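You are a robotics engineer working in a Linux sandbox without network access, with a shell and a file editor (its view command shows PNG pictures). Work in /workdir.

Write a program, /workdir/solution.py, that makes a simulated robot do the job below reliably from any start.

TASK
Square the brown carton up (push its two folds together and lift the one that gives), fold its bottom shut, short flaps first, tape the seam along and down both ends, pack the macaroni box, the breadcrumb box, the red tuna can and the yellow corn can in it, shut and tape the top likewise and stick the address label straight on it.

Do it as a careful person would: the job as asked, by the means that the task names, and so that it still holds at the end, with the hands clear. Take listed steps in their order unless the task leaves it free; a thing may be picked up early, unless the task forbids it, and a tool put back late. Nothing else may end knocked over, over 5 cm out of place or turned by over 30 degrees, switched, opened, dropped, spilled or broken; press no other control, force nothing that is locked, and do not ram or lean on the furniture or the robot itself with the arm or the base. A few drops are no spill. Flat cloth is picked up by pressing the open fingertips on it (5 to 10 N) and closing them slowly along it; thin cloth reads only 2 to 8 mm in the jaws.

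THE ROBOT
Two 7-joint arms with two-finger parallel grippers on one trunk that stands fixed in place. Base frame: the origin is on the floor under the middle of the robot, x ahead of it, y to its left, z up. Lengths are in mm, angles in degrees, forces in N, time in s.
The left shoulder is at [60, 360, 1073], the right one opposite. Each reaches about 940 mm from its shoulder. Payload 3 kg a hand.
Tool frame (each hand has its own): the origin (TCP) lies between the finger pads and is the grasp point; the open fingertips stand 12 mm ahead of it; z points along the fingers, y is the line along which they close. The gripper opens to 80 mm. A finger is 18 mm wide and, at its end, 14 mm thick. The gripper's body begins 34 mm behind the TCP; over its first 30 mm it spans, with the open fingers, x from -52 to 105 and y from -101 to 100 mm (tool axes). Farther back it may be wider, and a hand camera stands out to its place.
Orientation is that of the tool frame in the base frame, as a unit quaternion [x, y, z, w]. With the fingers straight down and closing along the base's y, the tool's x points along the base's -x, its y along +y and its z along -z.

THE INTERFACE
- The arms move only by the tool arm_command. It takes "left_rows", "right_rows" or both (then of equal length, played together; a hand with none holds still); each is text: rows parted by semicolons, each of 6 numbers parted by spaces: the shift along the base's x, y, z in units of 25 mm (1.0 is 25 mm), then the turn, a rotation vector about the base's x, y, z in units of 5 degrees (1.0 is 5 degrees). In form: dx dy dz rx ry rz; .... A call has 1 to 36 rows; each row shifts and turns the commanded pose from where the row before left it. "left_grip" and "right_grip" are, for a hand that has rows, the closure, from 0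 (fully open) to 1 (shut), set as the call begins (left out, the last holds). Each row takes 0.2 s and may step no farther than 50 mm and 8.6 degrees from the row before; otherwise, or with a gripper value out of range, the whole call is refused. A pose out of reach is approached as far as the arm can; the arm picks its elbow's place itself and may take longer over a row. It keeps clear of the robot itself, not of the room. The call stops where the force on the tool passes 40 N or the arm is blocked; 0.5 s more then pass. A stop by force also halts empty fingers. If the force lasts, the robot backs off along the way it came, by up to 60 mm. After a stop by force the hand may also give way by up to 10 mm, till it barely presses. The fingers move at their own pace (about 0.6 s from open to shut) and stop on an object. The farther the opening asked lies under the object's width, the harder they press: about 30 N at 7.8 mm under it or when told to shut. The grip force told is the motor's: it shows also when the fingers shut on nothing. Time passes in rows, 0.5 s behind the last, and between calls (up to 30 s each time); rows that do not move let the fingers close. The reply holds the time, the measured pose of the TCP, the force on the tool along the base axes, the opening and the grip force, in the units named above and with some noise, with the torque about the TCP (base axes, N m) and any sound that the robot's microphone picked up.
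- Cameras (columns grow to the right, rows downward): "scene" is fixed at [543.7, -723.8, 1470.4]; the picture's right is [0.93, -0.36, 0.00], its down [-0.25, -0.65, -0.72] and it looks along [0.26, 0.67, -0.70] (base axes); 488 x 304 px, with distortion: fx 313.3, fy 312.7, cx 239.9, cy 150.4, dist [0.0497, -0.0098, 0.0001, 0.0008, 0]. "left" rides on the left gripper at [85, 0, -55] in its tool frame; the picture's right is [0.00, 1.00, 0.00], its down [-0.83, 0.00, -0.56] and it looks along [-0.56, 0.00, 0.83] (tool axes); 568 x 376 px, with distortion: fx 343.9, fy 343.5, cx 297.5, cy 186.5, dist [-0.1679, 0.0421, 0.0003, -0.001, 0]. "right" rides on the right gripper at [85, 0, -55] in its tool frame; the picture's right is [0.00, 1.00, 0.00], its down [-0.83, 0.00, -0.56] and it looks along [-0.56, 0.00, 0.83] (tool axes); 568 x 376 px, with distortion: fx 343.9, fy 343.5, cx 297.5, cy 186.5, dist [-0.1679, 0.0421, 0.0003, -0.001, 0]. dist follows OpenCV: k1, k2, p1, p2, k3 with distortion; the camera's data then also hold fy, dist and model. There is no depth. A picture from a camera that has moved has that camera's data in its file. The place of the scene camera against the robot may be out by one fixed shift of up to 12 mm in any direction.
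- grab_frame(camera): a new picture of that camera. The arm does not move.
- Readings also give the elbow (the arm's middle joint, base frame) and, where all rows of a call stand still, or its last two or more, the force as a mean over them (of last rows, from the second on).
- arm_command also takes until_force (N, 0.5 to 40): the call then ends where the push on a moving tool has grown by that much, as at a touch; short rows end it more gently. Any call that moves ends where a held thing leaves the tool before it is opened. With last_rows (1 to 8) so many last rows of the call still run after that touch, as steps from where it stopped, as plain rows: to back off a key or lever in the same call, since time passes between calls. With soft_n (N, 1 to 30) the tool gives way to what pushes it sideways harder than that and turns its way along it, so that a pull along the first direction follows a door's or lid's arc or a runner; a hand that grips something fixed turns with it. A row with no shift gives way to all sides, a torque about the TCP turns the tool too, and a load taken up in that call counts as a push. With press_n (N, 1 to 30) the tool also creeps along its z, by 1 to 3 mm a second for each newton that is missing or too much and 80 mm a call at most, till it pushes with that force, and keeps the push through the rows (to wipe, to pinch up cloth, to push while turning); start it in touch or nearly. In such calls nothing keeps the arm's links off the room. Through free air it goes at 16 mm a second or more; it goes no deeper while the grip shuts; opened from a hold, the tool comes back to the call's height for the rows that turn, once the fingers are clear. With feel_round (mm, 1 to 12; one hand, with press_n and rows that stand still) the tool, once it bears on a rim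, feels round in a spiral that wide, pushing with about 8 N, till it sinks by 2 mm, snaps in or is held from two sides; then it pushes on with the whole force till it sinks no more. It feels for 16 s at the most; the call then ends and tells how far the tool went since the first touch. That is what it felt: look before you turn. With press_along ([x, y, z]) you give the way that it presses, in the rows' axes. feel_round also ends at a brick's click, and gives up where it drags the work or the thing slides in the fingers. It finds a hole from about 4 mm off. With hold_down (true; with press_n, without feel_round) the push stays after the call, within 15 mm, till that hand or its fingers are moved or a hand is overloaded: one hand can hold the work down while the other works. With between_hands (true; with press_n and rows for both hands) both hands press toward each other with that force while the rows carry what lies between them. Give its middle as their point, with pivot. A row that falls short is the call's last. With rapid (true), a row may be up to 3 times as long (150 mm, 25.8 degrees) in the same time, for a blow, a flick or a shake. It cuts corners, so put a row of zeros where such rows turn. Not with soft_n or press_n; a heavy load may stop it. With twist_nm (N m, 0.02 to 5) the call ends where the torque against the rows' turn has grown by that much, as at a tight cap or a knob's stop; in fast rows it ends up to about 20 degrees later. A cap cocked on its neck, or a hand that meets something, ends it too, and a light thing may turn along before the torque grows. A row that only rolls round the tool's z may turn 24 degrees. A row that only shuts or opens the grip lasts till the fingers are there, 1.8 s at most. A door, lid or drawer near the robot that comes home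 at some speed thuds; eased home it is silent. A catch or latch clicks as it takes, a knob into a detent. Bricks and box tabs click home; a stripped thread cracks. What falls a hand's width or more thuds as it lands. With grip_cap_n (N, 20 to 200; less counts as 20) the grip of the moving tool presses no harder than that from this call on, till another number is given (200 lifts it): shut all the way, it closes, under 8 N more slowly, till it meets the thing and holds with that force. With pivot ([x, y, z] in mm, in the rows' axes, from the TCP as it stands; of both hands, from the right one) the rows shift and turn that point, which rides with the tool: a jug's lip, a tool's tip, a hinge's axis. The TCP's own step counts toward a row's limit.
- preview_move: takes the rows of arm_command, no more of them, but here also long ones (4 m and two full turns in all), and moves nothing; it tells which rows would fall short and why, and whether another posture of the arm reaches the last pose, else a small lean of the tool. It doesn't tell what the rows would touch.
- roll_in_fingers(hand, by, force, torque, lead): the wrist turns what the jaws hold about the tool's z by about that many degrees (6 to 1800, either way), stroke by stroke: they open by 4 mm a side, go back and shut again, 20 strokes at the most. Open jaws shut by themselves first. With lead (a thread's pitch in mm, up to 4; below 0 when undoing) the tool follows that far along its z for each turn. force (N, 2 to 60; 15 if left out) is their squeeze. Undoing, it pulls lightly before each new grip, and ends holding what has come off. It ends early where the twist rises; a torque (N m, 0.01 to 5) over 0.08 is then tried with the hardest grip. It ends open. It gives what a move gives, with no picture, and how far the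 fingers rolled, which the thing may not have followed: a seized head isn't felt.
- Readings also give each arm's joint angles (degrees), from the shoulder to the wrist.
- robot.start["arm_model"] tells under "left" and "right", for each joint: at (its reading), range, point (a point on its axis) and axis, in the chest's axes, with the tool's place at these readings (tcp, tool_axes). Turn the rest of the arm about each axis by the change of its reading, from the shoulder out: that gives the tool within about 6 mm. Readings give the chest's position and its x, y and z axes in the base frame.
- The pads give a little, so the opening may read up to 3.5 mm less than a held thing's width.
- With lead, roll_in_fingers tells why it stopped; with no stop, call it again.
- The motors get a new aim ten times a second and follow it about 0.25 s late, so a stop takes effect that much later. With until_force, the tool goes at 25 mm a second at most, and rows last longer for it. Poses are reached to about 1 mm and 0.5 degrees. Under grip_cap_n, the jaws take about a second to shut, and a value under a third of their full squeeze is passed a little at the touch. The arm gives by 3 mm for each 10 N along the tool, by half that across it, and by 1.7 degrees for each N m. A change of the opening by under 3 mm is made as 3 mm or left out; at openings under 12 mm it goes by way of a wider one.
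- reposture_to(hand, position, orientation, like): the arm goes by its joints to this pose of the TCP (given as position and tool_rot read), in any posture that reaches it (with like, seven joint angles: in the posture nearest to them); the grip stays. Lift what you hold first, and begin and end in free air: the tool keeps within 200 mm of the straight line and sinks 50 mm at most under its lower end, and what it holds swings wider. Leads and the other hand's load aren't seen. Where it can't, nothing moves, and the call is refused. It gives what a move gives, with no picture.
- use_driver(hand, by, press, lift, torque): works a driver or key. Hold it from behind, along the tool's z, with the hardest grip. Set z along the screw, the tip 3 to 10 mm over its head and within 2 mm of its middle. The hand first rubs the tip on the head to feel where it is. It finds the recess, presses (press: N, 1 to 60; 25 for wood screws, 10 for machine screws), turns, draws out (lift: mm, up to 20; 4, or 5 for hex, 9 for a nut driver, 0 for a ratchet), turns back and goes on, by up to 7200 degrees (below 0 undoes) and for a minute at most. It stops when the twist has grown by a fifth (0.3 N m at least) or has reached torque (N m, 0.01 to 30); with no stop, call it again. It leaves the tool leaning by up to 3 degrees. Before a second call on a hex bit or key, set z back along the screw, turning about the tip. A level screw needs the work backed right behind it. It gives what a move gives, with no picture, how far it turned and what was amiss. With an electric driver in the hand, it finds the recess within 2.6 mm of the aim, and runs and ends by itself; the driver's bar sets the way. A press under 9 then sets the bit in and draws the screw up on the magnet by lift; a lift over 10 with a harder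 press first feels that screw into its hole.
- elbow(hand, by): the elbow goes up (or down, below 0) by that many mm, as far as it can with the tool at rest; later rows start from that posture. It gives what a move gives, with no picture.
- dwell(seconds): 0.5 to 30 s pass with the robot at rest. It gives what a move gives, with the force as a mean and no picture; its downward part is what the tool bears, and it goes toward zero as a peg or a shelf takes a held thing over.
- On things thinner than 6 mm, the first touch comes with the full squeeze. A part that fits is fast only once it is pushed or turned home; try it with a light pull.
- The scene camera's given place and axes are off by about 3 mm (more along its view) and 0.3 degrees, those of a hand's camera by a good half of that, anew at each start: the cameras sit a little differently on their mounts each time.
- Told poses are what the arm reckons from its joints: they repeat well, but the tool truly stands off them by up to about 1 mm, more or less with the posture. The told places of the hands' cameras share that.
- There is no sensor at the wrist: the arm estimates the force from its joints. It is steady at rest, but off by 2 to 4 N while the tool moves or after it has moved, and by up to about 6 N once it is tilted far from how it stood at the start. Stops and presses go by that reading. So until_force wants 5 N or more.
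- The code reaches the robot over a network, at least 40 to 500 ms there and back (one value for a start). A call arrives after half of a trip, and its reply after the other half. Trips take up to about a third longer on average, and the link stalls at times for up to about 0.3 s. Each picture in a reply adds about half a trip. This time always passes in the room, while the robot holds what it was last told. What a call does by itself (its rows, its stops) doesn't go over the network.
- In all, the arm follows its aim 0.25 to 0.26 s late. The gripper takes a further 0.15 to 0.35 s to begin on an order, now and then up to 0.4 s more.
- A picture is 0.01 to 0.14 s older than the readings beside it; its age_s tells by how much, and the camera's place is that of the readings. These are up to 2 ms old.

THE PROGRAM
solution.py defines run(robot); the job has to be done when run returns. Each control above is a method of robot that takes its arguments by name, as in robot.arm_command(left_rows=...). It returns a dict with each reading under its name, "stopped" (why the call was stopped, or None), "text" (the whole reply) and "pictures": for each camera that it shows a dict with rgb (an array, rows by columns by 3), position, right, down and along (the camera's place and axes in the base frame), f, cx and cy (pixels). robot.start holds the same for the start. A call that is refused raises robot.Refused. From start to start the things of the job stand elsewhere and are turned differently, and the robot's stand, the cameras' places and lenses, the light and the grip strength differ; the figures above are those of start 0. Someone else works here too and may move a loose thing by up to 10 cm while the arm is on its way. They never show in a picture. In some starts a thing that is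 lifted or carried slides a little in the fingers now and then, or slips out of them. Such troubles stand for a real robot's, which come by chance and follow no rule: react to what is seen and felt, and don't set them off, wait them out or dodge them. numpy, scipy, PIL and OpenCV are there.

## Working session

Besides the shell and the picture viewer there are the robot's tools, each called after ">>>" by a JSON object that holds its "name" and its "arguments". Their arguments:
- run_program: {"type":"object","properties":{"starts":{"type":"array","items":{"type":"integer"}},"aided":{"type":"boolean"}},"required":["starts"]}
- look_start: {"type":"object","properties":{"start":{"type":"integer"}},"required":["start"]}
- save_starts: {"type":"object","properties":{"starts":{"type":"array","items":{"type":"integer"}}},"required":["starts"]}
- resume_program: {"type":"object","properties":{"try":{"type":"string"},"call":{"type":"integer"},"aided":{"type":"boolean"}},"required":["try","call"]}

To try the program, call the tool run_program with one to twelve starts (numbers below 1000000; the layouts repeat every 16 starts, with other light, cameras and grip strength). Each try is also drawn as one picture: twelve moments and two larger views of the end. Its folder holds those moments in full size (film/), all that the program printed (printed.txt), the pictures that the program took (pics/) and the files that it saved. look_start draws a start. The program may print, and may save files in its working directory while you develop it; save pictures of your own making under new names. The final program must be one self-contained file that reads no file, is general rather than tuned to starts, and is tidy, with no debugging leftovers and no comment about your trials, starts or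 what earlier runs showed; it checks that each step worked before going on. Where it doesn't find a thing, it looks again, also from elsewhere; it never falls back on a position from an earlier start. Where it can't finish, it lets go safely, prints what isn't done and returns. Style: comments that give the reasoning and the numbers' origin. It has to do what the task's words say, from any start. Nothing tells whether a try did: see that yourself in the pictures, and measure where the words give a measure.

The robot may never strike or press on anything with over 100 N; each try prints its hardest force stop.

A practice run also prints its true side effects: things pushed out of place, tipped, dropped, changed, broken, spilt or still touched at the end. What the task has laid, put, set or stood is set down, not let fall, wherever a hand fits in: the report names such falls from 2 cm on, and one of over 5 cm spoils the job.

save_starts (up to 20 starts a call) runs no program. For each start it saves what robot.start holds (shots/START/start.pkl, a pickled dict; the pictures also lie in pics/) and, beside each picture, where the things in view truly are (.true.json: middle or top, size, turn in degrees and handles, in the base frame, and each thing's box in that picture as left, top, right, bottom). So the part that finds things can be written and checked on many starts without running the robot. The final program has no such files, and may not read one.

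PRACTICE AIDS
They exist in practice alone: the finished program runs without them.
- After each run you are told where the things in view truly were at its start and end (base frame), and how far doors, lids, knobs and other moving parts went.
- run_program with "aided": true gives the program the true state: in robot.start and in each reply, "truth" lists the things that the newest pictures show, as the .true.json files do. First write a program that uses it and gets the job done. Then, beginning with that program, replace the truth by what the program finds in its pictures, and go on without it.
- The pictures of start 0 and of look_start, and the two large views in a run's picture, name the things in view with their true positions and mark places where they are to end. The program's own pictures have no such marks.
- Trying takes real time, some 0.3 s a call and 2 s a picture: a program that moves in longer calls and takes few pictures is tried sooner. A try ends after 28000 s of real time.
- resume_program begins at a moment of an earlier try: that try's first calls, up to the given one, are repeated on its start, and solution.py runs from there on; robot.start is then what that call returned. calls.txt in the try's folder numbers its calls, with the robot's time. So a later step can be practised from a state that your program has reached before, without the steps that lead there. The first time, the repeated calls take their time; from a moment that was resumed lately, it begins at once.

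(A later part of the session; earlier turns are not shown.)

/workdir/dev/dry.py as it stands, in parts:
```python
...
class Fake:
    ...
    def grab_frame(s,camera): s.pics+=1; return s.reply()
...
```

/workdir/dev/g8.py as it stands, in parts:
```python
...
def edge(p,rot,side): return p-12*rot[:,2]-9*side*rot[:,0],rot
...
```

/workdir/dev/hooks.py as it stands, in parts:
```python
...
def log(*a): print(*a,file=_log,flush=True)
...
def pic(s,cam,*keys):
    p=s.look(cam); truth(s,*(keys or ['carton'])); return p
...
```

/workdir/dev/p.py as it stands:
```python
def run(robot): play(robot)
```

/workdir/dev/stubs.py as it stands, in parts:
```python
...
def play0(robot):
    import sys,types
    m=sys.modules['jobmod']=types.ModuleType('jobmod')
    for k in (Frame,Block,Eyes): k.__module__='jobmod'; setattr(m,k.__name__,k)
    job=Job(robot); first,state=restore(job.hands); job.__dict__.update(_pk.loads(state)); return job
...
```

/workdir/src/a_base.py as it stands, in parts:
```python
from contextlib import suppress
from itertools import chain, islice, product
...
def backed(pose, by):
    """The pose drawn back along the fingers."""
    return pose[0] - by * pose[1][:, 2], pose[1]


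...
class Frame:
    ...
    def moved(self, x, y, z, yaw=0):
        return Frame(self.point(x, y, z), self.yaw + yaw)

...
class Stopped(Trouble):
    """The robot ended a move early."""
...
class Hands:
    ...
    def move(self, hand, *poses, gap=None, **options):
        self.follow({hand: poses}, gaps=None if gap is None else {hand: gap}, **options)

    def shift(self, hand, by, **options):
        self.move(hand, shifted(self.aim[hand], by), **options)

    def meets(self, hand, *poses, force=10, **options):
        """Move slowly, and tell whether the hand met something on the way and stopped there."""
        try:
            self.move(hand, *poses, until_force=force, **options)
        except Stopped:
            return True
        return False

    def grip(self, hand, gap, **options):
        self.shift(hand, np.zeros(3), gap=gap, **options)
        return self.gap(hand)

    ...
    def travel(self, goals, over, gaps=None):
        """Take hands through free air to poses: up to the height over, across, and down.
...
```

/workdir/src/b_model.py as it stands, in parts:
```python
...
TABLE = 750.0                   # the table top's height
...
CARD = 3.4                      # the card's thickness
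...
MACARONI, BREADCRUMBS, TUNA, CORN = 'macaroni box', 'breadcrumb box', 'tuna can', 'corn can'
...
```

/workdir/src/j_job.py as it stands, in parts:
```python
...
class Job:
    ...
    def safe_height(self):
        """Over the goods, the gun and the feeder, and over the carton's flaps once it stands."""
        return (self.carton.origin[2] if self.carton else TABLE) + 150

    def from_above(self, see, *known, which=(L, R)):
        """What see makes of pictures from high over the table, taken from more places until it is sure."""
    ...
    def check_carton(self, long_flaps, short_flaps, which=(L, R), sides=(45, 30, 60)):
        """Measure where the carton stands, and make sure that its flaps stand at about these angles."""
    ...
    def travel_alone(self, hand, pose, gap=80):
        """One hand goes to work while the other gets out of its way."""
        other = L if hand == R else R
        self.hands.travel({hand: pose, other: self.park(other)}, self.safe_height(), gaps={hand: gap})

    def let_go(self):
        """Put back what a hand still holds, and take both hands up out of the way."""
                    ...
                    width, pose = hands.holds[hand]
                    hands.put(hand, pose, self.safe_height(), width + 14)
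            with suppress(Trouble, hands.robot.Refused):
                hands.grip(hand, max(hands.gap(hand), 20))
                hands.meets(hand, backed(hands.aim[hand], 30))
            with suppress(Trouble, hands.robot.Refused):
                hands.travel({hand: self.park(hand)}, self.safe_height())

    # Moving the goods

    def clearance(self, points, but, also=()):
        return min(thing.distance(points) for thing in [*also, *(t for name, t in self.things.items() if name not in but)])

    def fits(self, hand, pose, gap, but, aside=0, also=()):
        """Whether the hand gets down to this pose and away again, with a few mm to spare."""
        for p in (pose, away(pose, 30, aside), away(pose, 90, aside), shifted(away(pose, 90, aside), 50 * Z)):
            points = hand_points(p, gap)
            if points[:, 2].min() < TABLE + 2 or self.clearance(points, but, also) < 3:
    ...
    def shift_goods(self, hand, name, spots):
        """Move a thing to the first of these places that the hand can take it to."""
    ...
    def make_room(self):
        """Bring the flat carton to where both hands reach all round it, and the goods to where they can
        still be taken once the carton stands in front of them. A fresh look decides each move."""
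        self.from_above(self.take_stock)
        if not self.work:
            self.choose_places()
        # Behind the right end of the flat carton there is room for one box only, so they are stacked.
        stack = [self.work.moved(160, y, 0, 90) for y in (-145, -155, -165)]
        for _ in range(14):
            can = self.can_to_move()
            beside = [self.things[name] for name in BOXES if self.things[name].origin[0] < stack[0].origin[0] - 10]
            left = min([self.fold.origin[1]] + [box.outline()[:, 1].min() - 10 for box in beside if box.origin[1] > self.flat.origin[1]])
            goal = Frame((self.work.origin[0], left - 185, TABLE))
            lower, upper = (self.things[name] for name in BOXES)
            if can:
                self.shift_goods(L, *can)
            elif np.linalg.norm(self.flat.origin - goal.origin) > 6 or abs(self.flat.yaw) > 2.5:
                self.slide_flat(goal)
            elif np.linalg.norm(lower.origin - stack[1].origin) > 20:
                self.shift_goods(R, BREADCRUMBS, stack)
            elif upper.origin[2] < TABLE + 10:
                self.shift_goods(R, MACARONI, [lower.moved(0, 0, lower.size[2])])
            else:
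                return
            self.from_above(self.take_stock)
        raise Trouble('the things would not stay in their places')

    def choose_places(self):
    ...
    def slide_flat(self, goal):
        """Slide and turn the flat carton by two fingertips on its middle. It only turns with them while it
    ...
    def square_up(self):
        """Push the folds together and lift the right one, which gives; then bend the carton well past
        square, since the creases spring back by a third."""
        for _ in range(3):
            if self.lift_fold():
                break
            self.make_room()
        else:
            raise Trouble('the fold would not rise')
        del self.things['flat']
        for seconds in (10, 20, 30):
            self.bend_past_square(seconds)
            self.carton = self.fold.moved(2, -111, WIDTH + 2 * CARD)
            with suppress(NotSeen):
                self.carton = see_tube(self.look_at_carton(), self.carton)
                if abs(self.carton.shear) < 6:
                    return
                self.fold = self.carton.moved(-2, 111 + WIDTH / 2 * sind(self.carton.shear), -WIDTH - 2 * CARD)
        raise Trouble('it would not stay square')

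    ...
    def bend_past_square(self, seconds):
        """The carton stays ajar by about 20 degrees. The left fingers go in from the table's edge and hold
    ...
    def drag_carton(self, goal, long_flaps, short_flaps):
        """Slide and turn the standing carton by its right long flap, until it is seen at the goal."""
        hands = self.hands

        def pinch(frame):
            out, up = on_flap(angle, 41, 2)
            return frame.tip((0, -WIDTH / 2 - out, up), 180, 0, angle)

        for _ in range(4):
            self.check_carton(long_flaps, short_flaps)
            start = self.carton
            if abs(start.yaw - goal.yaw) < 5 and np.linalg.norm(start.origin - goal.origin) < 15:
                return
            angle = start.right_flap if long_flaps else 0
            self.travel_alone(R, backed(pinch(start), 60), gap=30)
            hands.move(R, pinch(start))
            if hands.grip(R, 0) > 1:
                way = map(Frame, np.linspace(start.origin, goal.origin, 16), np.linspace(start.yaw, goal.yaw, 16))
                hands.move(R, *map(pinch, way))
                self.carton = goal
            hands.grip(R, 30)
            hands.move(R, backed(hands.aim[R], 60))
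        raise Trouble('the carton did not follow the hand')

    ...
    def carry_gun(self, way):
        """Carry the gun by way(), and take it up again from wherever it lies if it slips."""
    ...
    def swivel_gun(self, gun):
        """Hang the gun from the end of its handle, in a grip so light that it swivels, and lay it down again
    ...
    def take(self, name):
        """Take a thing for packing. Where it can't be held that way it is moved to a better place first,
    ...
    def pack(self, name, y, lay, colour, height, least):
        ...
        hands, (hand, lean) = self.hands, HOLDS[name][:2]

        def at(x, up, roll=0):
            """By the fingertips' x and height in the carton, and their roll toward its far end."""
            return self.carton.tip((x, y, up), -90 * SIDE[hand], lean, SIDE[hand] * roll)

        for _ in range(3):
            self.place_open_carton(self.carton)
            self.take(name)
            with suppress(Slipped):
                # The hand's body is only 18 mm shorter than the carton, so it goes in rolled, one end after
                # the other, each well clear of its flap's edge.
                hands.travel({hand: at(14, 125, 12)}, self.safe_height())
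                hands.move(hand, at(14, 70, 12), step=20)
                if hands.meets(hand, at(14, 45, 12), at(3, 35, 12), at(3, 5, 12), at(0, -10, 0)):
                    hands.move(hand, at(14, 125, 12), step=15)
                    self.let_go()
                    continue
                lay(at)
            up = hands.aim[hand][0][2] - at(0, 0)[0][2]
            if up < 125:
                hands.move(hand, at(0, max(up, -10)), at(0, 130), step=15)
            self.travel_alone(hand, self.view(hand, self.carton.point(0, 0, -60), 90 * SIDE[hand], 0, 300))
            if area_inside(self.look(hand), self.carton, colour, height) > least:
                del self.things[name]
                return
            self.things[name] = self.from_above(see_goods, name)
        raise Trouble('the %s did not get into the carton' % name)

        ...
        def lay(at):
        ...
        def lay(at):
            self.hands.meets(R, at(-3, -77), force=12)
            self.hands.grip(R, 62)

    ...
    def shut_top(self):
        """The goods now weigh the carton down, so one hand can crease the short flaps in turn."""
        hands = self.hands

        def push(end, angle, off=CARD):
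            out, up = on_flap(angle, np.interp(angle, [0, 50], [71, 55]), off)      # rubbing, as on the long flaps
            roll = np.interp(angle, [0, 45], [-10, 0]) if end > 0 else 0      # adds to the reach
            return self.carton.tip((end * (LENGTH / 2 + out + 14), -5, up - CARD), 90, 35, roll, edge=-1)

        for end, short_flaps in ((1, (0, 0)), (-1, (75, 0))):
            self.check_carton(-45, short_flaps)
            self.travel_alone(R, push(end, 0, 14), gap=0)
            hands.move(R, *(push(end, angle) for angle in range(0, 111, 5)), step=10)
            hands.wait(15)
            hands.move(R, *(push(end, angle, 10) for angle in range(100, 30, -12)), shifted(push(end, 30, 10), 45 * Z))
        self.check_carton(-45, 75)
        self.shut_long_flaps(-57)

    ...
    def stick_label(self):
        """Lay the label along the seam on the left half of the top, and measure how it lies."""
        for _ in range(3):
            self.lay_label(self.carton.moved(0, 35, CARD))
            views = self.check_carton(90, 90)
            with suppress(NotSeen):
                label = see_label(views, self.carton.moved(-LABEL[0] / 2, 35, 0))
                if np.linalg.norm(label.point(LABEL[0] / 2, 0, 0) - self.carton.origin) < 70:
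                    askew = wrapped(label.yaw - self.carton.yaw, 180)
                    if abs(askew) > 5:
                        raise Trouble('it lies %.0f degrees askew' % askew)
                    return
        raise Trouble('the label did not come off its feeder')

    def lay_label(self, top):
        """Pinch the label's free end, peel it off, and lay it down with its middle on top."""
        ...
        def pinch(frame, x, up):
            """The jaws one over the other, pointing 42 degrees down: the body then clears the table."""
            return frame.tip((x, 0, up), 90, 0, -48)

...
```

```bash
cd /workdir; python3 - <<'E'
def sub(f,a,b):
    s=open(f).read(); assert s.count(a)==1,(f,a,s.count(a)); open(f,'w').write(s.replace(a,b))
J='src/j_job.py'
sub(J,"(-1, (75, 0))):","(-1, (70, 0))):")
sub(J,"self.check_carton(-45, 75)","self.check_carton(-45, 70)")
sub(J,'''            if can:
                self.shift_goods(L, *can)
            elif np.linalg.norm(self.flat.origin - goal.origin) > 6 or abs(self.flat.yaw) > 2.5:
                self.slide_flat(goal)
            elif np.linalg.norm(lower.origin - stack[1].origin) > 20:
                self.shift_goods(R, BREADCRUMBS, stack)
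            elif upper.origin[2] < TABLE + 10:
                self.shift_goods(R, MACARONI, [lower.moved(0, 0, lower.size[2])])
            else:
                return
            self.from_above(self.take_stock)
''','''            with self.attempt():
                if can:
                    self.shift_goods(L, *can)
                elif np.linalg.norm(self.flat.origin - goal.origin) > 6 or abs(self.flat.yaw) > 2.5:
                    self.slide_flat(goal)
                elif np.linalg.norm(lower.origin - stack[1].origin) > 20:
                    self.shift_goods(R, BREADCRUMBS, stack)
                elif upper.origin[2] < TABLE + 10:
                    self.shift_goods(R, MACARONI, [lower.moved(0, 0, lower.size[2])])
                else:
                    return
            self.from_above(self.take_stock)
''')
sub(J,'''    # Moving the goods
''','''    @contextmanager
    def attempt(self):
        """Moves whose outcome is looked at afterwards anyway: if one is stopped, the hands just let go."""
        try:
            yield
        except Stopped:
            self.let_go()

    # Moving the goods
''')
sub('src/a_base.py',"from contextlib import suppress","from contextlib import contextmanager, suppress")
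sub(J,'''            self.bend_past_square(seconds)
''','''            with self.attempt():
                self.bend_past_square(seconds)
''')
sub(J,'''            self.travel_alone(R, backed(pinch(start), 60), gap=30)
            hands.move(R, pinch(start))
            if hands.grip(R, 0) > 1:
                way = map(Frame, np.linspace(start.origin, goal.origin, 16), np.linspace(start.yaw, goal.yaw, 16))
                hands.move(R, *map(pinch, way))
                self.carton = goal
            hands.grip(R, 30)
            hands.move(R, backed(hands.aim[R], 60))
''','''            with self.attempt():
                self.travel_alone(R, backed(pinch(start), 60), gap=30)
                hands.move(R, pinch(start))
                if hands.grip(R, 0) > 1:
                    way = map(Frame, np.linspace(start.origin, goal.origin, 16), np.linspace(start.yaw, goal.yaw, 16))
                    hands.move(R, *map(pinch, way))
                    self.carton = goal
                hands.grip(R, 30)
                hands.move(R, backed(hands.aim[R], 60))
''')
sub(J,'''            self.take(name)
            with suppress(Slipped):
                # The hand's body is only 18 mm shorter than the carton, so it goes in rolled, one end after
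                # the other, each well clear of its flap's edge.
                hands.travel({hand: at(14, 125, 12)}, self.safe_height())
                hands.move(hand, at(14, 70, 12), step=20)
                if hands.meets(hand, at(14, 45, 12), at(3, 35, 12), at(3, 5, 12), at(0, -10, 0)):
                    hands.move(hand, at(14, 125, 12), step=15)
                    self.let_go()
                    continue
                lay(at)
            up = hands.aim[hand][0][2] - at(0, 0)[0][2]
            if up < 125:
                hands.move(hand, at(0, max(up, -10)), at(0, 130), step=15)
''','''            with self.attempt():
                self.take(name)
                with suppress(Slipped):
                    # The hand's body is only 18 mm shorter than the carton, so it goes in rolled, one end
                    # after the other, each well clear of its flap's edge.
                    hands.travel({hand: at(14, 125, 12)}, self.safe_height())
                    hands.move(hand, at(14, 70, 12), step=20)
                    if hands.meets(hand, at(14, 45, 12), at(3, 35, 12), at(3, 5, 12), at(0, -10, 0)):
                        hands.move(hand, at(14, 125, 12), step=15)
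                        raise Stopped('the hand met a flap')
                    lay(at)
                x, _, up = self.carton.rot.T @ (hands.aim[hand][0] - at(0, 0)[0])
                if up < 120 and abs(x) < 30:
                    hands.move(hand, at(0, max(up, -10)), at(0, 130), step=15)
''')
sub(J,'''            self.lay_label(self.carton.moved(0, 35, CARD))
''','''            with self.attempt():
                self.lay_label(self.carton.moved(0, 35, CARD))
''')
E
cat > dev/m2.py <<'E'
def run(robot):
    try: go(robot)
    except Trouble as e: log('TROUBLE',e)
    [robot.grab_frame(camera=c) for c in (R,'scene')]
def go(robot):
    job=play0(robot); h=job.hands; job.gun_home=job.gun
    for i in range(2):
        g=job.from_above(see_fallen_gun,which=[R]); g.roll=180
        job.swivel_gun(g); h.grip(R,50); h.shift(R,60*Z); log('FLIPPED')
        job.gun=None; job.carry_gun(job.gun_to_home); log('HOME'); pic(h if 0 else job,R) if 0 else None
E
dev/b m2.py 63_107 s7
```

```text
063_start107 MARK s7 call 145 real 456
```

```bash
cd /workdir; python3 - <<'E'
def sub(f,a,b):
    s=open(f).read(); assert s.count(a)==1,(f,a,s.count(a)); open(f,'w').write(s.replace(a,b))
J='src/j_job.py'
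sub(J,'''                x, _, up = self.carton.rot.T @ (hands.aim[hand][0] - at(0, 0)[0])
                if up < 120 and abs(x) < 30:
''','''                *aside, up = hands.aim[hand][0] - at(0, 0)[0]
                if up < 120 and np.hypot(*aside) < 40:      # still inside: it has to come straight out
''')
E
dev/b m2.py 63_107 s7
```

```text
063_start107 MARK s7 call 145 real 456
```

>>> {"name": "resume_program", "arguments": {"try": "063_start107", "call": 145, "aided": true}}

```text
start 107: the program crashed; ended at 378 s after 4 calls; force stops 0; side effects: none; picture: runs/075_start107/film.png
truly, at the start (base frame, mm): brown carton middle [723.0, -125.0, 752.0], turned -90.0 degrees; macaroni box middle [917.0, -98.0, 770.0], turned 162.0 degrees; brown carton inside top [678.0, -125.0, 828.0], turned -90.0 degrees; breadcrumb box middle [922.0, -239.0, 767.0], turned 145.0 degrees; red tuna can middle [578.0, 109.0, 769.0], turned 2.0 degrees; yellow corn can middle [645.0, 199.0, 771.0], turned 38.0 degrees; address label middle [848.0, 145.0, 825.0], turned -90.0 degrees; brown carton back bottom flap middle [634.0, -275.0, 761.0], turned to 0.0 degrees (shut 90.0, open 0.0); brown carton front bottom flap middle [634.0, -125.0, 752.0], turned to 0.0 degrees (shut 90.0, open 0.0); brown carton right bottom flap middle [638.0, -310.0, 754.0], turned to -0.0 degrees (shut 90.0, open 0.0); brown carton left bottom flap middle [638.0, -90.0, 758.0], turned to 0.0 degrees (shut 90.0, open 0.0); brown carton back wall middle [723.0, -275.0, 761.0], turned to 178.0 degrees (shut 90.0, open 0.0); brown carton right wall middle [723.0, -311.0, 754.0], turned to 2.0 degrees (shut 90.0, open 0.0); brown carton left wall middle [723.0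, -90.0, 758.0], turned to 2.0 degrees (shut 90.0, open 0.0); brown carton back top flap middle [812.0, -275.0, 761.0], turned to 0.0 degrees (shut 90.0, open 0.0); brown carton right top flap middle [808.0, -310.0, 754.0], turned to -0.0 degrees (shut 90.0, open 0.0)
truly, at the end (base frame, mm): brown carton middle [671.0, -211.0, 876.0], turned 3.0 degrees; macaroni box middle [826.0, -274.0, 804.0], turned -91.0 degrees; brown carton inside top [668.0, -134.0, 921.0], turned 3.0 degrees; breadcrumb box middle [825.0, -273.0, 767.0], turned -90.0 degrees; red tuna can middle [578.0, 109.0, 769.0], turned 2.0 degrees; yellow corn can middle [645.0, 199.0, 771.0], turned 38.0 degrees; address label middle [848.0, 145.0, 825.0], turned -90.0 degrees; brown carton back wall middle [671.0, -57.0, 876.0], turned to 92.6 degrees (shut 90.0, open 0.0); brown carton back bottom flap middle [673.0, -95.0, 927.0], turned to 90.1 degrees (shut 90.0, open 0.0); brown carton left wall middle [559.0, -139.0, 876.0], turned to 87.4 degrees (shut 90.0, open 0.0); brown carton front bottom flap middle [669.0, -172.0, 927.0], turned to 90.1 degrees (shut 90.0, open 0.0); brown carton back top flap middle [671.0, -58.0, 788.0], turned to 1.4 degrees (shut 90.0, open 0.0); red tape gun middle [754.0, -574.0, 789.0], turned 38.0 degrees; brown carton right bottom flap middle [745.0, -129.0, 923.0], turned to 89.8 degrees (shut 90.0, open 0.0)
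truly, parts that move: brown carton back bottom flap turns from 90 (shut) to 0 (open) degrees: 0 at the start, 0 to 90.1 on the way, 90.1 at the end; brown carton front bottom flap turns from 90 (shut) to 0 (open) degrees: 0 at the start, 0 to 90.1 on the way, 90.1 at the end; brown carton right bottom flap turns from 90 (shut) to 0 (open) degrees: -0 at the start, -0 to 89.8 on the way, 89.8 at the end; brown carton left bottom flap turns from 90 (shut) to 0 (open) degrees: 0 at the start, 0 to 89.8 on the way, 89.8 at the end; brown carton back wall turns from 90 (shut) to 0 (open) degrees: 178 at the start, 92.6 to 178 on the way, 92.6 at the end; brown carton right wall turns from 90 (shut) to 0 (open) degrees: 2 at the start, 2 to 87.4 on the way, 87.4 at the end; brown carton left wall turns from 90 (shut) to 0 (open) degrees: 2 at the start, 2 to 87.4 on the way, 87.4 at the end; brown carton back top flap turns from 90 (shut) to 0 (open) degrees: 0 at the start, 0 to 1.4 on the way, 1.4 at the end
Traceback (most recent call last):
  File "solution.py", line 1924, in run
    try: go(robot)
         ~~^^^^^^^
  File "solution.py", line 1931, in go
    job.swivel_gun(g); h.grip(R,50); h.shift(R,60*Z); log('FLIPPED')
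    ~~~~~~~~~~~~~~^^^
  File "solution.py", line 1528, in swivel_gun
    start, goal = gun.moved(0, 0, 35 * sind(gun.pitch)), self.gun_home.moved(-50, 30, 6, -15)
                                                         ^^^^^^^^^^^^^^^^^^^
AttributeError: 'NoneType' object has no attribute 'moved'
```

```bash
cd /workdir; W=140 dev/g 075 | sed 's/ q [-0-9 ]*/ /' | grep -v "from_abov" | head -60
```

```text
SEE fallen NOT one picture does not show how high the tape gun lies
   TRUE red tape gun [754, -574, 789] y38 t9
SEE fallen [ 692.  -640.5  802.5] y37.1 p6.8 r-6.9 ERR [-0.   4.5  1.5] -0.9 tilt 9
```

```bash
cd /workdir; sed -i 's/job.gun_home=job.gun$/job.gun=None; job.carry_gun(job.gun_to_home); log("HOME")/' dev/m2.py; dev/b m2.py 63_107 s7
```

```text
063_start107 MARK s7 call 145 real 456
```

>>> {"name": "resume_program", "arguments": {"try": "063_start107", "call": 145, "aided": true}}

```text
start 107: the program ran to its end; ended at 672 s after 126 calls; force stops 0; side effects: none; picture: runs/076_start107/film.png
truly, at the start (base frame, mm): brown carton middle [723.0, -125.0, 752.0], turned -90.0 degrees; macaroni box middle [917.0, -98.0, 770.0], turned 162.0 degrees; brown carton inside top [678.0, -125.0, 828.0], turned -90.0 degrees; breadcrumb box middle [922.0, -239.0, 767.0], turned 145.0 degrees; red tuna can middle [578.0, 109.0, 769.0], turned 2.0 degrees; yellow corn can middle [645.0, 199.0, 771.0], turned 38.0 degrees; address label middle [848.0, 145.0, 825.0], turned -90.0 degrees; brown carton back bottom flap middle [634.0, -275.0, 761.0], turned to 0.0 degrees (shut 90.0, open 0.0); brown carton front bottom flap middle [634.0, -125.0, 752.0], turned to 0.0 degrees (shut 90.0, open 0.0); brown carton right bottom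 flap middle [638.0, -310.0, 754.0], turned to -0.0 degrees (shut 90.0, open 0.0); brown carton left bottom flap middle [638.0, -90.0, 758.0], turned to 0.0 degrees (shut 90.0, open 0.0); brown carton back wall middle [723.0, -275.0, 761.0], turned to 178.0 degrees (shut 90.0, open 0.0); brown carton right wall middle [723.0, -311.0, 754.0], turned to 2.0 degrees (shut 90.0, open 0.0); brown carton left wall middle [723.0, -90.0, 758.0], turned to 2.0 degrees (shut 90.0, open 0.0); brown carton back top flap middle [812.0, -275.0, 761.0], turned to 0.0 degrees (shut 90.0, open 0.0); brown carton right top flap middle [808.0, -310.0, 754.0], turned to -0.0 degrees (shut 90.0, open 0.0)
truly, at the end (base frame, mm): macaroni box middle [826.0, -274.0, 804.0], turned -91.0 degrees; brown carton inside top [668.0, -134.0, 921.0], turned 3.0 degrees; breadcrumb box middle [825.0, -273.0, 767.0], turned -90.0 degrees; red tuna can middle [578.0, 109.0, 769.0], turned 2.0 degrees; yellow corn can middle [645.0, 199.0, 771.0], turned 38.0 degrees; address label middle [848.0, 145.0, 825.0], turned -90.0 degrees; red tape gun middle [748.0, -497.0, 779.0], turned 10.0 degrees; wooden linen tray middle [802.0, -759.0, 767.0], turned -90.0 degrees; brown carton front bottom flap middle [669.0, -172.0, 927.0], turned to 90.1 degrees (shut 90.0, open 0.0); brown carton back wall middle [671.0, -57.0, 876.0], turned to 92.6 degrees (shut 90.0, open 0.0); brown carton back bottom flap middle [673.0, -95.0, 927.0], turned to 90.1 degrees (shut 90.0, open 0.0); brown carton right wall middle [783.0, -129.0, 876.0], turned to 87.4 degrees (shut 90.0, open 0.0); brown carton left wall middle [559.0, -139.0, 876.0], turned to 87.4 degrees (shut 90.0, open 0.0); brown carton left top flap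 middle [559.0, -139.0, 792.0], turned to 0.0 degrees (shut 90.0, open 0.0); brown carton back top flap middle [671.0, -58.0, 788.0], turned to 1.4 degrees (shut 90.0, open 0.0)
truly, parts that move: brown carton back bottom flap turns from 90 (shut) to 0 (open) degrees: 0 at the start, 0 to 90.1 on the way, 90.1 at the end; brown carton front bottom flap turns from 90 (shut) to 0 (open) degrees: 0 at the start, 0 to 90.1 on the way, 90.1 at the end; brown carton right bottom flap turns from 90 (shut) to 0 (open) degrees: -0 at the start, -0 to 89.8 on the way, 89.8 at the end; brown carton left bottom flap turns from 90 (shut) to 0 (open) degrees: 0 at the start, 0 to 89.8 on the way, 89.8 at the end; brown carton back wall turns from 90 (shut) to 0 (open) degrees: 178 at the start, 92.6 to 178 on the way, 92.6 at the end; brown carton right wall turns from 90 (shut) to 0 (open) degrees: 2 at the start, 2 to 87.4 on the way, 87.4 at the end; brown carton left wall turns from 90 (shut) to 0 (open) degrees: 2 at the start, 2 to 87.4 on the way, 87.4 at the end; brown carton back top flap turns from 90 (shut) to 0 (open) degrees: 0 at the start, 0 to 1.4 on the way, 1.4 at the end
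```

```bash
cd /workdir; W=140 dev/g 076 | sed 's/ q [-0-9 ]*/ /' | grep -v "from_abov\|one picture" | awk '/HOME/{p=1} p' | uniq | head -60
```

```text
HOME
   TRUE red tape gun [747, -496, 779] y10 t0
SEE fallen [ 661.6 -528.   779. ] y9.5 p0.3 r-0.6 ERR [3.6 1.  0. ] -0.5 tilt 0
#188 t460 r swivel_gu:1538 e0.6/0.5 627.3 -534.2 818.9 F -1.2 1.0 1.4 g50.0 
#189 t462 r swivel_gu:1539 e0.3/0.4 627.2 -533.9 779.5 F -1.8 0.9 1.6 g50.0 
#190 t464 r swivel_gu:1541 e0.3/0.3 627.2 -533.9 779.5 F -2.2 0.8 2.9 g22.0 
#191 t469 r swivel_gu:1542 e0.5/0.5 791.7 -505.9 1009.8 F -3.1 0.8 -0.6 g22.0 
#192 t475 r swivel_gu:1546 e2.5/0.5 831.7 -527.0 1099.7 F -0.8 -0.3 -2.5 g22.0 
#193 t478 r swivel_gu:1547 e0.9/0.3 829.5 -529.5 1099.4 F -2.3 0.5 -3.1 g22.0 
#194 t486 r swivel_gu:1548 e1.1/0.2 567.8 -506.7 784.8 F -1.7 0.8 -0.3 g22.0 
#195 t487 r  e0.9/0.4 567.9 -506.5 785.0 F -1.5 1.1 0.9 g50.0 
#196 t488 r  e1.4/0.4 567.6 -506.5 844.2 F -1.5 -0.1 1.0 g50.0 
FLIPPED
   TRUE red tape gun [703, -535, 779] y-5 t180
SEE fallen [ 614.1 -511.1  777.7] y-5.1 p0.1 r177.5 ERR [ 3.1 -1.1 -1.3] -0.1 tilt 180
#201 t500 r swivel_gu:1538 e1.1/0.2 579.9 -507.9 818.6 F -0.7 1.0 1.1 g50.0 
#202 t502 r swivel_gu:1539 e0.6/0.3 578.8 -508.0 777.4 F -0.8 -0.1 0.9 g50.0 
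#203 t503 r swivel_gu:1541 e0.6/0.3 579.0 -507.5 777.6 F -0.3 0.9 0.9 g22.0 
#204 t508 r swivel_gu:1542 e0.5/0.2 744.9 -522.8 1007.9 F -2.9 0.2 -1.9 g22.0 
#205 t510 r swivel_gu:1546 e0.9/0.4 745.2 -523.2 1099.2 F -2.1 0.0 -4.1 g22.0 
#206 t514 r reposture_to 745.1 -523.1 1100.5 F -2.0 -0.2 -4.2 g22.0 
#207 t521 r swivel_gu:1546 e1.0/0.4 830.5 -529.4 1100.5 F -0.4 0.1 -4.1 g22.0 
#208 t523 r swivel_gu:1547 e1.6/0.4 830.8 -528.2 1098.5 F -3.0 0.9 -2.8 g22.0 
#209 t531 r swivel_gu:1548 e1.1/0.4 568.8 -505.2 784.3 F -1.0 0.3 -1.2 g22.0 
#210 t533 r find_gun:1512 e1.1/0.4 568.9 -505.5 784.1 F -0.8 0.2 0.5 g50.0 
#211 t534 r find_gun:1513 e1.5/0.4 568.9 -505.9 843.5 F -0.5 -0.5 -0.4 g50.0 
   TRUE red tape gun [706, -502, 779] y-5 t0
SEE fallen [ 615.3 -510.7  778.1] y-5.1 p0.0 r1.0 ERR [ 4.3 -0.7 -0.9] -0.1 tilt 0
#216 t546 r close_in:906 e1.3/0.3 672.0 -515.2 878.3 F -0.5 1.4 0.7 g80.0 
   TRUE red tape gun [706, -502, 779] y-5 t0
SEE gun  [ 612.5 -510.9  779. ] y-5.0 [35.7] q0.99/0.99/192 ERR [ 1.5 -0.9  0. ] 0.0
#218 t548 r take_gun:1491 e0.6/0.3 668.1 -515.2 819.2 F -0.8 -0.5 0.6 g60.0 
#219 t550 r take_gun:1492 e0.3/0.3 668.0 -515.7 778.9 F -1.9 0.7 0.4 g60.0 
#220 t551 r take_gun:1492 e0.6/0.3 667.9 -516.2 778.9 F -1.0 -0.3 0.3 g22.0 
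#221 t553 r take_gun:1493 e0.7/0.7 667.7 -515.9 813.7 F -1.7 0.4 -3.4 g22.0 
#222 t556 r gun_to_ho:1562 e0.8/0.2 713.3 -480.9 814.6 F -2.0 1.6 -3.1 g22.0 
#223 t558 r gun_to_ho:1563 e0.3/0.1 712.8 -520.3 803.9 F -2.8 -0.2 -3.3 g22.0 
#224 t560 r gun_to_ho:1563 e0.3/0.2 713.2 -520.3 779.3 F -1.5 0.6 -2.2 g22.0 
#225 t562 r gun_to_ho:1563 e1.0/0.2 713.0 -521.2 779.1 F -1.9 0.5 1.5 g60.0 
#226 t563 r gun_to_ho:1565 e0.5/0.1 713.3 -520.7 929.1 F -1.3 0.2 0.1 g60.0 
HOME
   TRUE red tape gun [747, -497, 779] y10 t0
SEE fallen [ 660.3 -528.5  779.5] y9.9 p0.3 r-0.2 ERR [2.3 1.5 0.5] -0.1 tilt 0
#231 t572 r swivel_gu:1538 e1.1/0.3 626.9 -534.3 819.6 F -0.8 0.1 -0.2 g50.0 
#232 t574 r swivel_gu:1539 e0.6/0.3 625.7 -534.3 780.2 F -1.4 0.4 0.7 g50.0 
#233 t576 r swivel_gu:1541 e0.6/0.3 625.6 -534.4 780.2 F -1.3 0.2 0.9 g22.0 
#234 t580 r swivel_gu:1542 e0.6/0.6 789.7 -505.9 1009.7 F -3.2 0.7 -2.7 g22.0 
#235 t586 r swivel_gu:1546 e1.8/0.3 829.1 -527.8 1100.7 F -0.7 1.6 -2.1 g22.0 
#236 t588 r swivel_gu:1547 e1.5/0.2 830.2 -530.1 1098.9 F -2.2 0.2 -3.2 g22.0 
#237 t596 r swivel_gu:1548 e1.5/0.5 568.6 -506.8 783.7 F -1.5 0.5 -0.8 g22.0 
#238 t597 r  e1.1/0.3 568.4 -506.8 784.3 F -1.2 0.0 0.3 g50.0 
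#239 t598 r  e1.4/0.4 568.6 -506.8 843.8 F -0.9 0.1 -0.4 g50.0 
FLIPPED
   TRUE red tape gun [700, -534, 777] y-5 t176
#243 t610 r reposture_to 590.7 -381.4 1129.1 F -1.3 -0.4 1.0 g80.0 
   TRUE red tape gun [700, -534, 777] y-5 t176
SEE fallen [ 613.1 -510.1  773.8] y-5.0 p-0.9 r176.1 ERR [ 5.1 -1.1  2.8] -0.0 tilt 176
#246 t615 r swivel_gu:1538 e0.6/0.2 578.7 -506.8 813.5 F -1.1 0.8 1.3 g50.0 
#247 t617 r swivel_gu:1539 e1.3/0.2 577.9 -507.1 772.0 F -0.2 0.6 1.1 g50.0 
#248 t619 r swivel_gu:1541 e1.1/0.1 577.9 -507.2 772.2 F -0.2 1.6 0.9 g22.0 
```

```bash
cd /workdir; dev/d 2>&1 | tail -18 | cut -c1-150; dev/b p.py
```

```text
 make_room/slide_goods:304 left near macaroni box -11 [868 -18 794]
layout 4 t862 341 66 work [ 668 -194] shif tuna >[676 4]; shif corn >[586 4]; slide [-55 52] y0 ; shif brea >[ 828 -349]; shif maca >[ 828 -349]
 tape/roll:770 IK right -4 [ 378 -194 977] q[ 65 -34 -73 170 90 53 -63]
layout 5 t877 345 67 work [ 668 -175] shif tuna >[721 68]; slide [-55 2] y0 ; pull brea >[ 874 -292]; shif brea >[ 828 -320]; pull maca >[ 873 -156]; 
 make_room/slide_goods:304 right near macaroni box -6 [ 879 -154 794]
layout 6 t842 325 62 work [ 668 -128] slide [-15 0] y17 ; shif brea >[ 828 -273]; pull maca >[ 863 -148]; shif maca >[ 828 -273]
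layout 7 t877 350 68 work [ 668 -175] shif corn >[586 38]; shif tuna >[676 38]; slide [-64 44] y-2 {'tape': 0}; shif brea >[ 828 -320]; pull maca >[ 8
layout 8 t870 344 66 work [668 -48] shif tuna >[601 188]; shif corn >[586 278]; slide [-33 2] y-4 ; shif brea >[ 828 -193]; shif maca >[ 828 -193]
layout 9 t873 349 68 work [ 668 -175] shif corn >[586 68]; shif tuna >[721 68]; slide [-55 37] y0 {'brea': 2}; shif brea >[ 828 -320]; pull maca >[ 85
 make_room/shift_goods:255 left near corn can -3 [586 68 784]
 make_room/shift_goods:255 right near breadcrumb box -7 [ 829 -321 780]
layout 10 t883 351 68 work [ 668 -175] shif tuna >[721 63]; shif corn >[586 63]; slide [-55 2] y0 ; shif brea >[ 828 -320]; pull maca >[ 855 -117]; sh
 make_room/shift_goods:255 left near tuna can -6 [721 63 782]
layout 11 t821 315 60 work [ 668 -125] slide [-55 2] y0 ; shif brea >[ 828 -270]; shif maca >[ 828 -270]
layout 12 t879 345 67 work [ 668 -175] shif tuna >[586 23]; slide [-65 27] y19 {'brea': 3}; pull brea >[ 864 -364]; shif brea >[ 828 -320]; pull maca 
layout 13 t871 345 67 work [ 668 -175] shif corn >[586 113]; slide [-57 41] y-5 {'tape': 0}; pull brea >[ 848 -275]; shif brea >[ 828 -320]; pull maca
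layout 14 t856 336 65 work [ 668 -175] shif corn >[691 63]; slide [-55 2] y0 ; shif brea >[ 828 -320]; pull maca >[ 835 -194]; shif maca >[ 828 -320]
layout 15 t884 345 67 work [ 668 -175] shif tuna >[646 63]; slide [-24 0] y-15 ; pull brea >[ 849 -284]; shif brea >[ 828 -320]; pull maca >[ 849 -145
```

>>> {"name": "run_program", "arguments": {"starts": [104,116,117,118,119,120,121,122,123,124,125,126], "aided": true}}

```text
start 104: the program ran to its end; ended at 919 s after 359 calls; force stops 0; side effects: none; picture: runs/077_start104/film.png
truly, at the start (base frame, mm): brown carton middle [706.0, -48.0, 752.0], turned -94.0 degrees; macaroni box middle [913.0, -88.0, 770.0], turned 174.0 degrees; brown carton inside top [661.0, -44.0, 828.0], turned -94.0 degrees; breadcrumb box middle [882.0, -182.0, 767.0], turned 9.0 degrees; red tuna can middle [649.0, 137.0, 769.0], turned 130.0 degrees; yellow corn can middle [915.0, 127.0, 771.0], turned 164.0 degrees; address label middle [756.0, 235.0, 825.0], turned -74.0 degrees; brown carton back bottom flap middle [606.0, -190.0, 761.0], turned to 0.0 degrees (shut 90.0, open 0.0); brown carton right bottom flap middle [607.0, -226.0, 754.0], turned to -0.0 degrees (shut 90.0, open 0.0); brown carton back wall middle [694.0, -197.0, 761.0], turned to 178.0 degrees (shut 90.0, open 0.0); brown carton right wall middle [692.0, -232.0, 754.0], turned to 2.0 degrees (shut 90.0, open 0.0); label feeder middle [781.0, 242.0, 787.0], turned -74.0 degrees; brown carton front bottom flap middle [617.0, -41.0, 752.0], turned to 0.0 degrees (shut 90.0, open 0.0); brown carton back top flap middle [783.0, -204.0, 761.0], turned to 0.0 degrees (shut 90.0, open 0.0); brown carton right top flap middle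 [776.0, -239.0, 754.0], turned to -0.0 degrees (shut 90.0, open 0.0); brown carton left bottom flap middle [624.0, -6.0, 758.0], turned to 0.0 degrees (shut 90.0, open 0.0)
truly, at the end (base frame, mm): brown carton middle [664.0, -120.0, 802.0], turned 178.0 degrees; address label middle [662.0, -9.0, 855.0], turned -91.0 degrees; brown carton right top flap middle [589.0, -39.0, 849.0], turned to 89.9 degrees (shut 90.0, open 0.0); brown carton back top flap middle [661.0, -5.0, 853.0], turned to 90.2 degrees (shut 90.0, open 0.0); brown carton front top flap middle [665.0, -82.0, 853.0], turned to 90.2 degrees (shut 90.0, open 0.0); brown carton right wall middle [551.0, -40.0, 802.0], turned to 87.4 degrees (shut 90.0, open 0.0); brown carton back wall middle [662.0, 34.0, 802.0], turned to 92.6 degrees (shut 90.0, open 0.0); brown carton left top flap middle [737.0, -47.0, 849.0], turned to 89.9 degrees (shut 90.0, open 0.0); brown carton back bottom flap middle [661.0, -5.0, 752.0], turned to 90.0 degrees (shut 90.0, open 0.0); brown carton left wall middle [775.0, -47.0, 802.0], turned to 87.4 degrees (shut 90.0, open 0.0); label feeder middle [781.0, 242.0, 787.0], turned -74.0 degrees
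truly, parts that move: brown carton back bottom flap turns from 90 (shut) to 0 (open) degrees: 0 at the start, -63.4 to 90.3 on the way, 90 at the end; brown carton right bottom flap turns from 90 (shut) to 0 (open) degrees: -0 at the start, -0 to 126.6 on the way, 89.7 at the end; brown carton back wall turns from 90 (shut) to 0 (open) degrees: 178 at the start, 45 to 178 on the way, 92.6 at the end; brown carton right wall turns from 90 (shut) to 0 (open) degrees: 2 at the start, 2 to 135 on the way, 87.4 at the end; brown carton front bottom flap turns from 90 (shut) to 0 (open) degrees: 0 at the start, -63.3 to 90.3 on the way, 90 at the end; brown carton back top flap turns from 90 (shut) to 0 (open) degrees: 0 at the start, -83 to 90.3 on the way, 90.2 at the end; brown carton right top flap turns from 90 (shut) to 0 (open) degrees: -0 at the start, -0.9 to 114.1 on the way, 89.9 at the end; brown carton left bottom flap turns from 90 (shut) to 0 (open) degrees: 0 at the start, 0 to 126.6 on the way, 89.7 at the end

start 116: the program ran to its end; ended at 1013 s after 360 calls; force stops 0; side effects: none; picture: runs/077_start116/film.png
truly, at the start (base frame, mm): brown carton middle [723.0, -325.0, 752.0], turned -90.0 degrees; macaroni box middle [924.0, -263.0, 770.0], turned -142.0 degrees; brown carton inside top [678.0, -325.0, 828.0], turned -90.0 degrees; breadcrumb box middle [924.0, -450.0, 767.0], turned 175.0 degrees; red tuna can middle [765.0, -9.0, 769.0], turned 10.0 degrees; yellow corn can middle [605.0, -130.0, 771.0], turned -32.0 degrees; address label middle [848.0, -55.0, 825.0], turned -90.0 degrees; brown carton back bottom flap middle [634.0, -475.0, 761.0], turned to 0.0 degrees (shut 90.0, open 0.0); brown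 carton front bottom flap middle [634.0, -325.0, 752.0], turned to 0.0 degrees (shut 90.0, open 0.0); brown carton left bottom flap middle [638.0, -290.0, 758.0], turned to 0.0 degrees (shut 90.0, open 0.0); brown carton back wall middle [723.0, -475.0, 761.0], turned to 178.0 degrees (shut 90.0, open 0.0); brown carton left wall middle [723.0, -290.0, 758.0], turned to 2.0 degrees (shut 90.0, open 0.0); brown carton back top flap middle [812.0, -475.0, 761.0], turned to 0.0 degrees (shut 90.0, open 0.0); brown carton front top flap middle [812.0, -325.0, 752.0], turned to 0.0 degrees (shut 90.0, open 0.0); brown carton left top flap middle [808.0, -290.0, 758.0], turned to 0.0 degrees (shut 90.0, open 0.0)
truly, at the end (base frame, mm): brown carton middle [677.0, -267.0, 802.0], turned 178.0 degrees; address label middle [679.0, -155.0, 855.0], turned -93.0 degrees; brown carton right top flap middle [603.0, -186.0, 849.0], turned to 89.9 degrees (shut 90.0, open 0.0); brown carton back top flap middle [675.0, -151.0, 853.0], turned to 90.2 degrees (shut 90.0, open 0.0); brown carton front top flap middle [678.0, -229.0, 853.0], turned to 90.2 degrees (shut 90.0, open 0.0); brown carton right wall middle [565.0, -186.0, 802.0], turned to 87.6 degrees (shut 90.0, open 0.0); brown carton back wall middle [677.0, -113.0, 802.0], turned to 92.4 degrees (shut 90.0, open 0.0); brown carton left top flap middle [750.0, -195.0, 849.0], turned to 89.9 degrees (shut 90.0, open 0.0); brown carton left wall middle [788.0, -194.0, 802.0], turned to 87.6 degrees (shut 90.0, open 0.0)
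truly, parts that move: brown carton back bottom flap turns from 90 (shut) to 0 (open) degrees: 0 at the start, -63 to 90.3 on the way, 90 at the end; brown carton front bottom flap turns from 90 (shut) to 0 (open) degrees: 0 at the start, -63.9 to 90.3 on the way, 90 at the end; brown carton left bottom flap turns from 90 (shut) to 0 (open) degrees: 0 at the start, 0 to 125.7 on the way, 89.7 at the end; brown carton back wall turns from 90 (shut) to 0 (open) degrees: 178 at the start, 45 to 178 on the way, 92.4 at the end; brown carton left wall turns from 90 (shut) to 0 (open) degrees: 2 at the start, 2 to 135 on the way, 87.6 at the end; brown carton back top flap turns from 90 (shut) to 0 (open) degrees: 0 at the start, -82.8 to 90.3 on the way, 90.2 at the end; brown carton front top flap turns from 90 (shut) to 0 (open) degrees: 0 at the start, -83 to 90.3 on the way, 90.2 at the end; brown carton left top flap turns from 90 (shut) to 0 (open) degrees: 0 at the start, 0 to 112.7 on the way, 89.9 at the end

start 117: the program ran to its end; ended at 916 s after 351 calls; force stops 0; side effects: none; picture: runs/077_start117/film.png
truly, at the start (base frame, mm): brown carton middle [723.0, -225.0, 752.0], turned -90.0 degrees; macaroni box middle [919.0, -110.0, 770.0], turned 51.0 degrees; brown carton inside top [678.0, -225.0, 828.0], turned -90.0 degrees; breadcrumb box middle [939.0, -292.0, 767.0], turned -68.0 degrees; red tuna can middle [752.0, 11.0, 769.0], turned -93.0 degrees; yellow corn can middle [634.0, 60.0, 771.0], turned 133.0 degrees; address label middle [848.0, 45.0, 825.0], turned -90.0 degrees; brown carton back bottom flap middle [634.0, -375.0, 761.0], turned to 0.0 degrees (shut 90.0, open 0.0); brown carton right bottom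 flap middle [638.0, -410.0, 754.0], turned to -0.0 degrees (shut 90.0, open 0.0); label feeder middle [874.0, 45.0, 787.0], turned -90.0 degrees; brown carton front bottom flap middle [634.0, -225.0, 752.0], turned to 0.0 degrees (shut 90.0, open 0.0); brown carton left bottom flap middle [638.0, -190.0, 758.0], turned to 0.0 degrees (shut 90.0, open 0.0); brown carton back wall middle [723.0, -375.0, 761.0], turned to 178.0 degrees (shut 90.0, open 0.0); brown carton right wall middle [723.0, -410.0, 754.0], turned to 2.0 degrees (shut 90.0, open 0.0); brown carton left wall middle [723.0, -190.0, 758.0], turned to 2.0 degrees (shut 90.0, open 0.0); brown carton back top flap middle [812.0, -375.0, 761.0], turned to 0.0 degrees (shut 90.0, open 0.0)
truly, at the end (base frame, mm): brown carton middle [679.0, -252.0, 802.0], turned 178.0 degrees; address label middle [676.0, -142.0, 855.0], turned -92.0 degrees; brown carton right top flap middle [605.0, -171.0, 849.0], turned to 89.9 degrees (shut 90.0, open 0.0); brown carton back top flap middle [677.0, -137.0, 853.0], turned to 90.2 degrees (shut 90.0, open 0.0); brown carton front top flap middle [681.0, -214.0, 853.0], turned to 90.2 degrees (shut 90.0, open 0.0); brown carton right wall middle [567.0, -172.0, 802.0], turned to 87.5 degrees (shut 90.0, open 0.0); brown carton back wall middle [678.0, -99.0, 802.0], turned to 92.5 degrees (shut 90.0, open 0.0); brown carton left top flap middle [752.0, -179.0, 849.0], turned to 89.9 degrees (shut 90.0, open 0.0); brown carton left wall middle [791.0, -179.0, 802.0], turned to 87.5 degrees (shut 90.0, open 0.0)
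truly, parts that move: brown carton back bottom flap turns from 90 (shut) to 0 (open) degrees: 0 at the start, -61.8 to 90.3 on the way, 90 at the end; brown carton right bottom flap turns from 90 (shut) to 0 (open) degrees: -0 at the start, -0.5 to 126.2 on the way, 89.7 at the end; brown carton front bottom flap turns from 90 (shut) to 0 (open) degrees: 0 at the start, -63.1 to 90.3 on the way, 90 at the end; brown carton left bottom flap turns from 90 (shut) to 0 (open) degrees: 0 at the start, 0 to 126.2 on the way, 89.7 at the end; brown carton back wall turns from 90 (shut) to 0 (open) degrees: 178 at the start, 45 to 178 on the way, 92.5 at the end; brown carton right wall turns from 90 (shut) to 0 (open) degrees: 2 at the start, 2 to 135 on the way, 87.5 at the end; brown carton left wall turns from 90 (shut) to 0 (open) degrees: 2 at the start, 2 to 135 on the way, 87.5 at the end; brown carton back top flap turns from 90 (shut) to 0 (open) degrees: 0 at the start, -82 to 90.3 on the way, 90.2 at the end

start 118: the program ran to its end; ended at 918 s after 341 calls; force stops 0; side effects: none; picture: runs/077_start118/film.png
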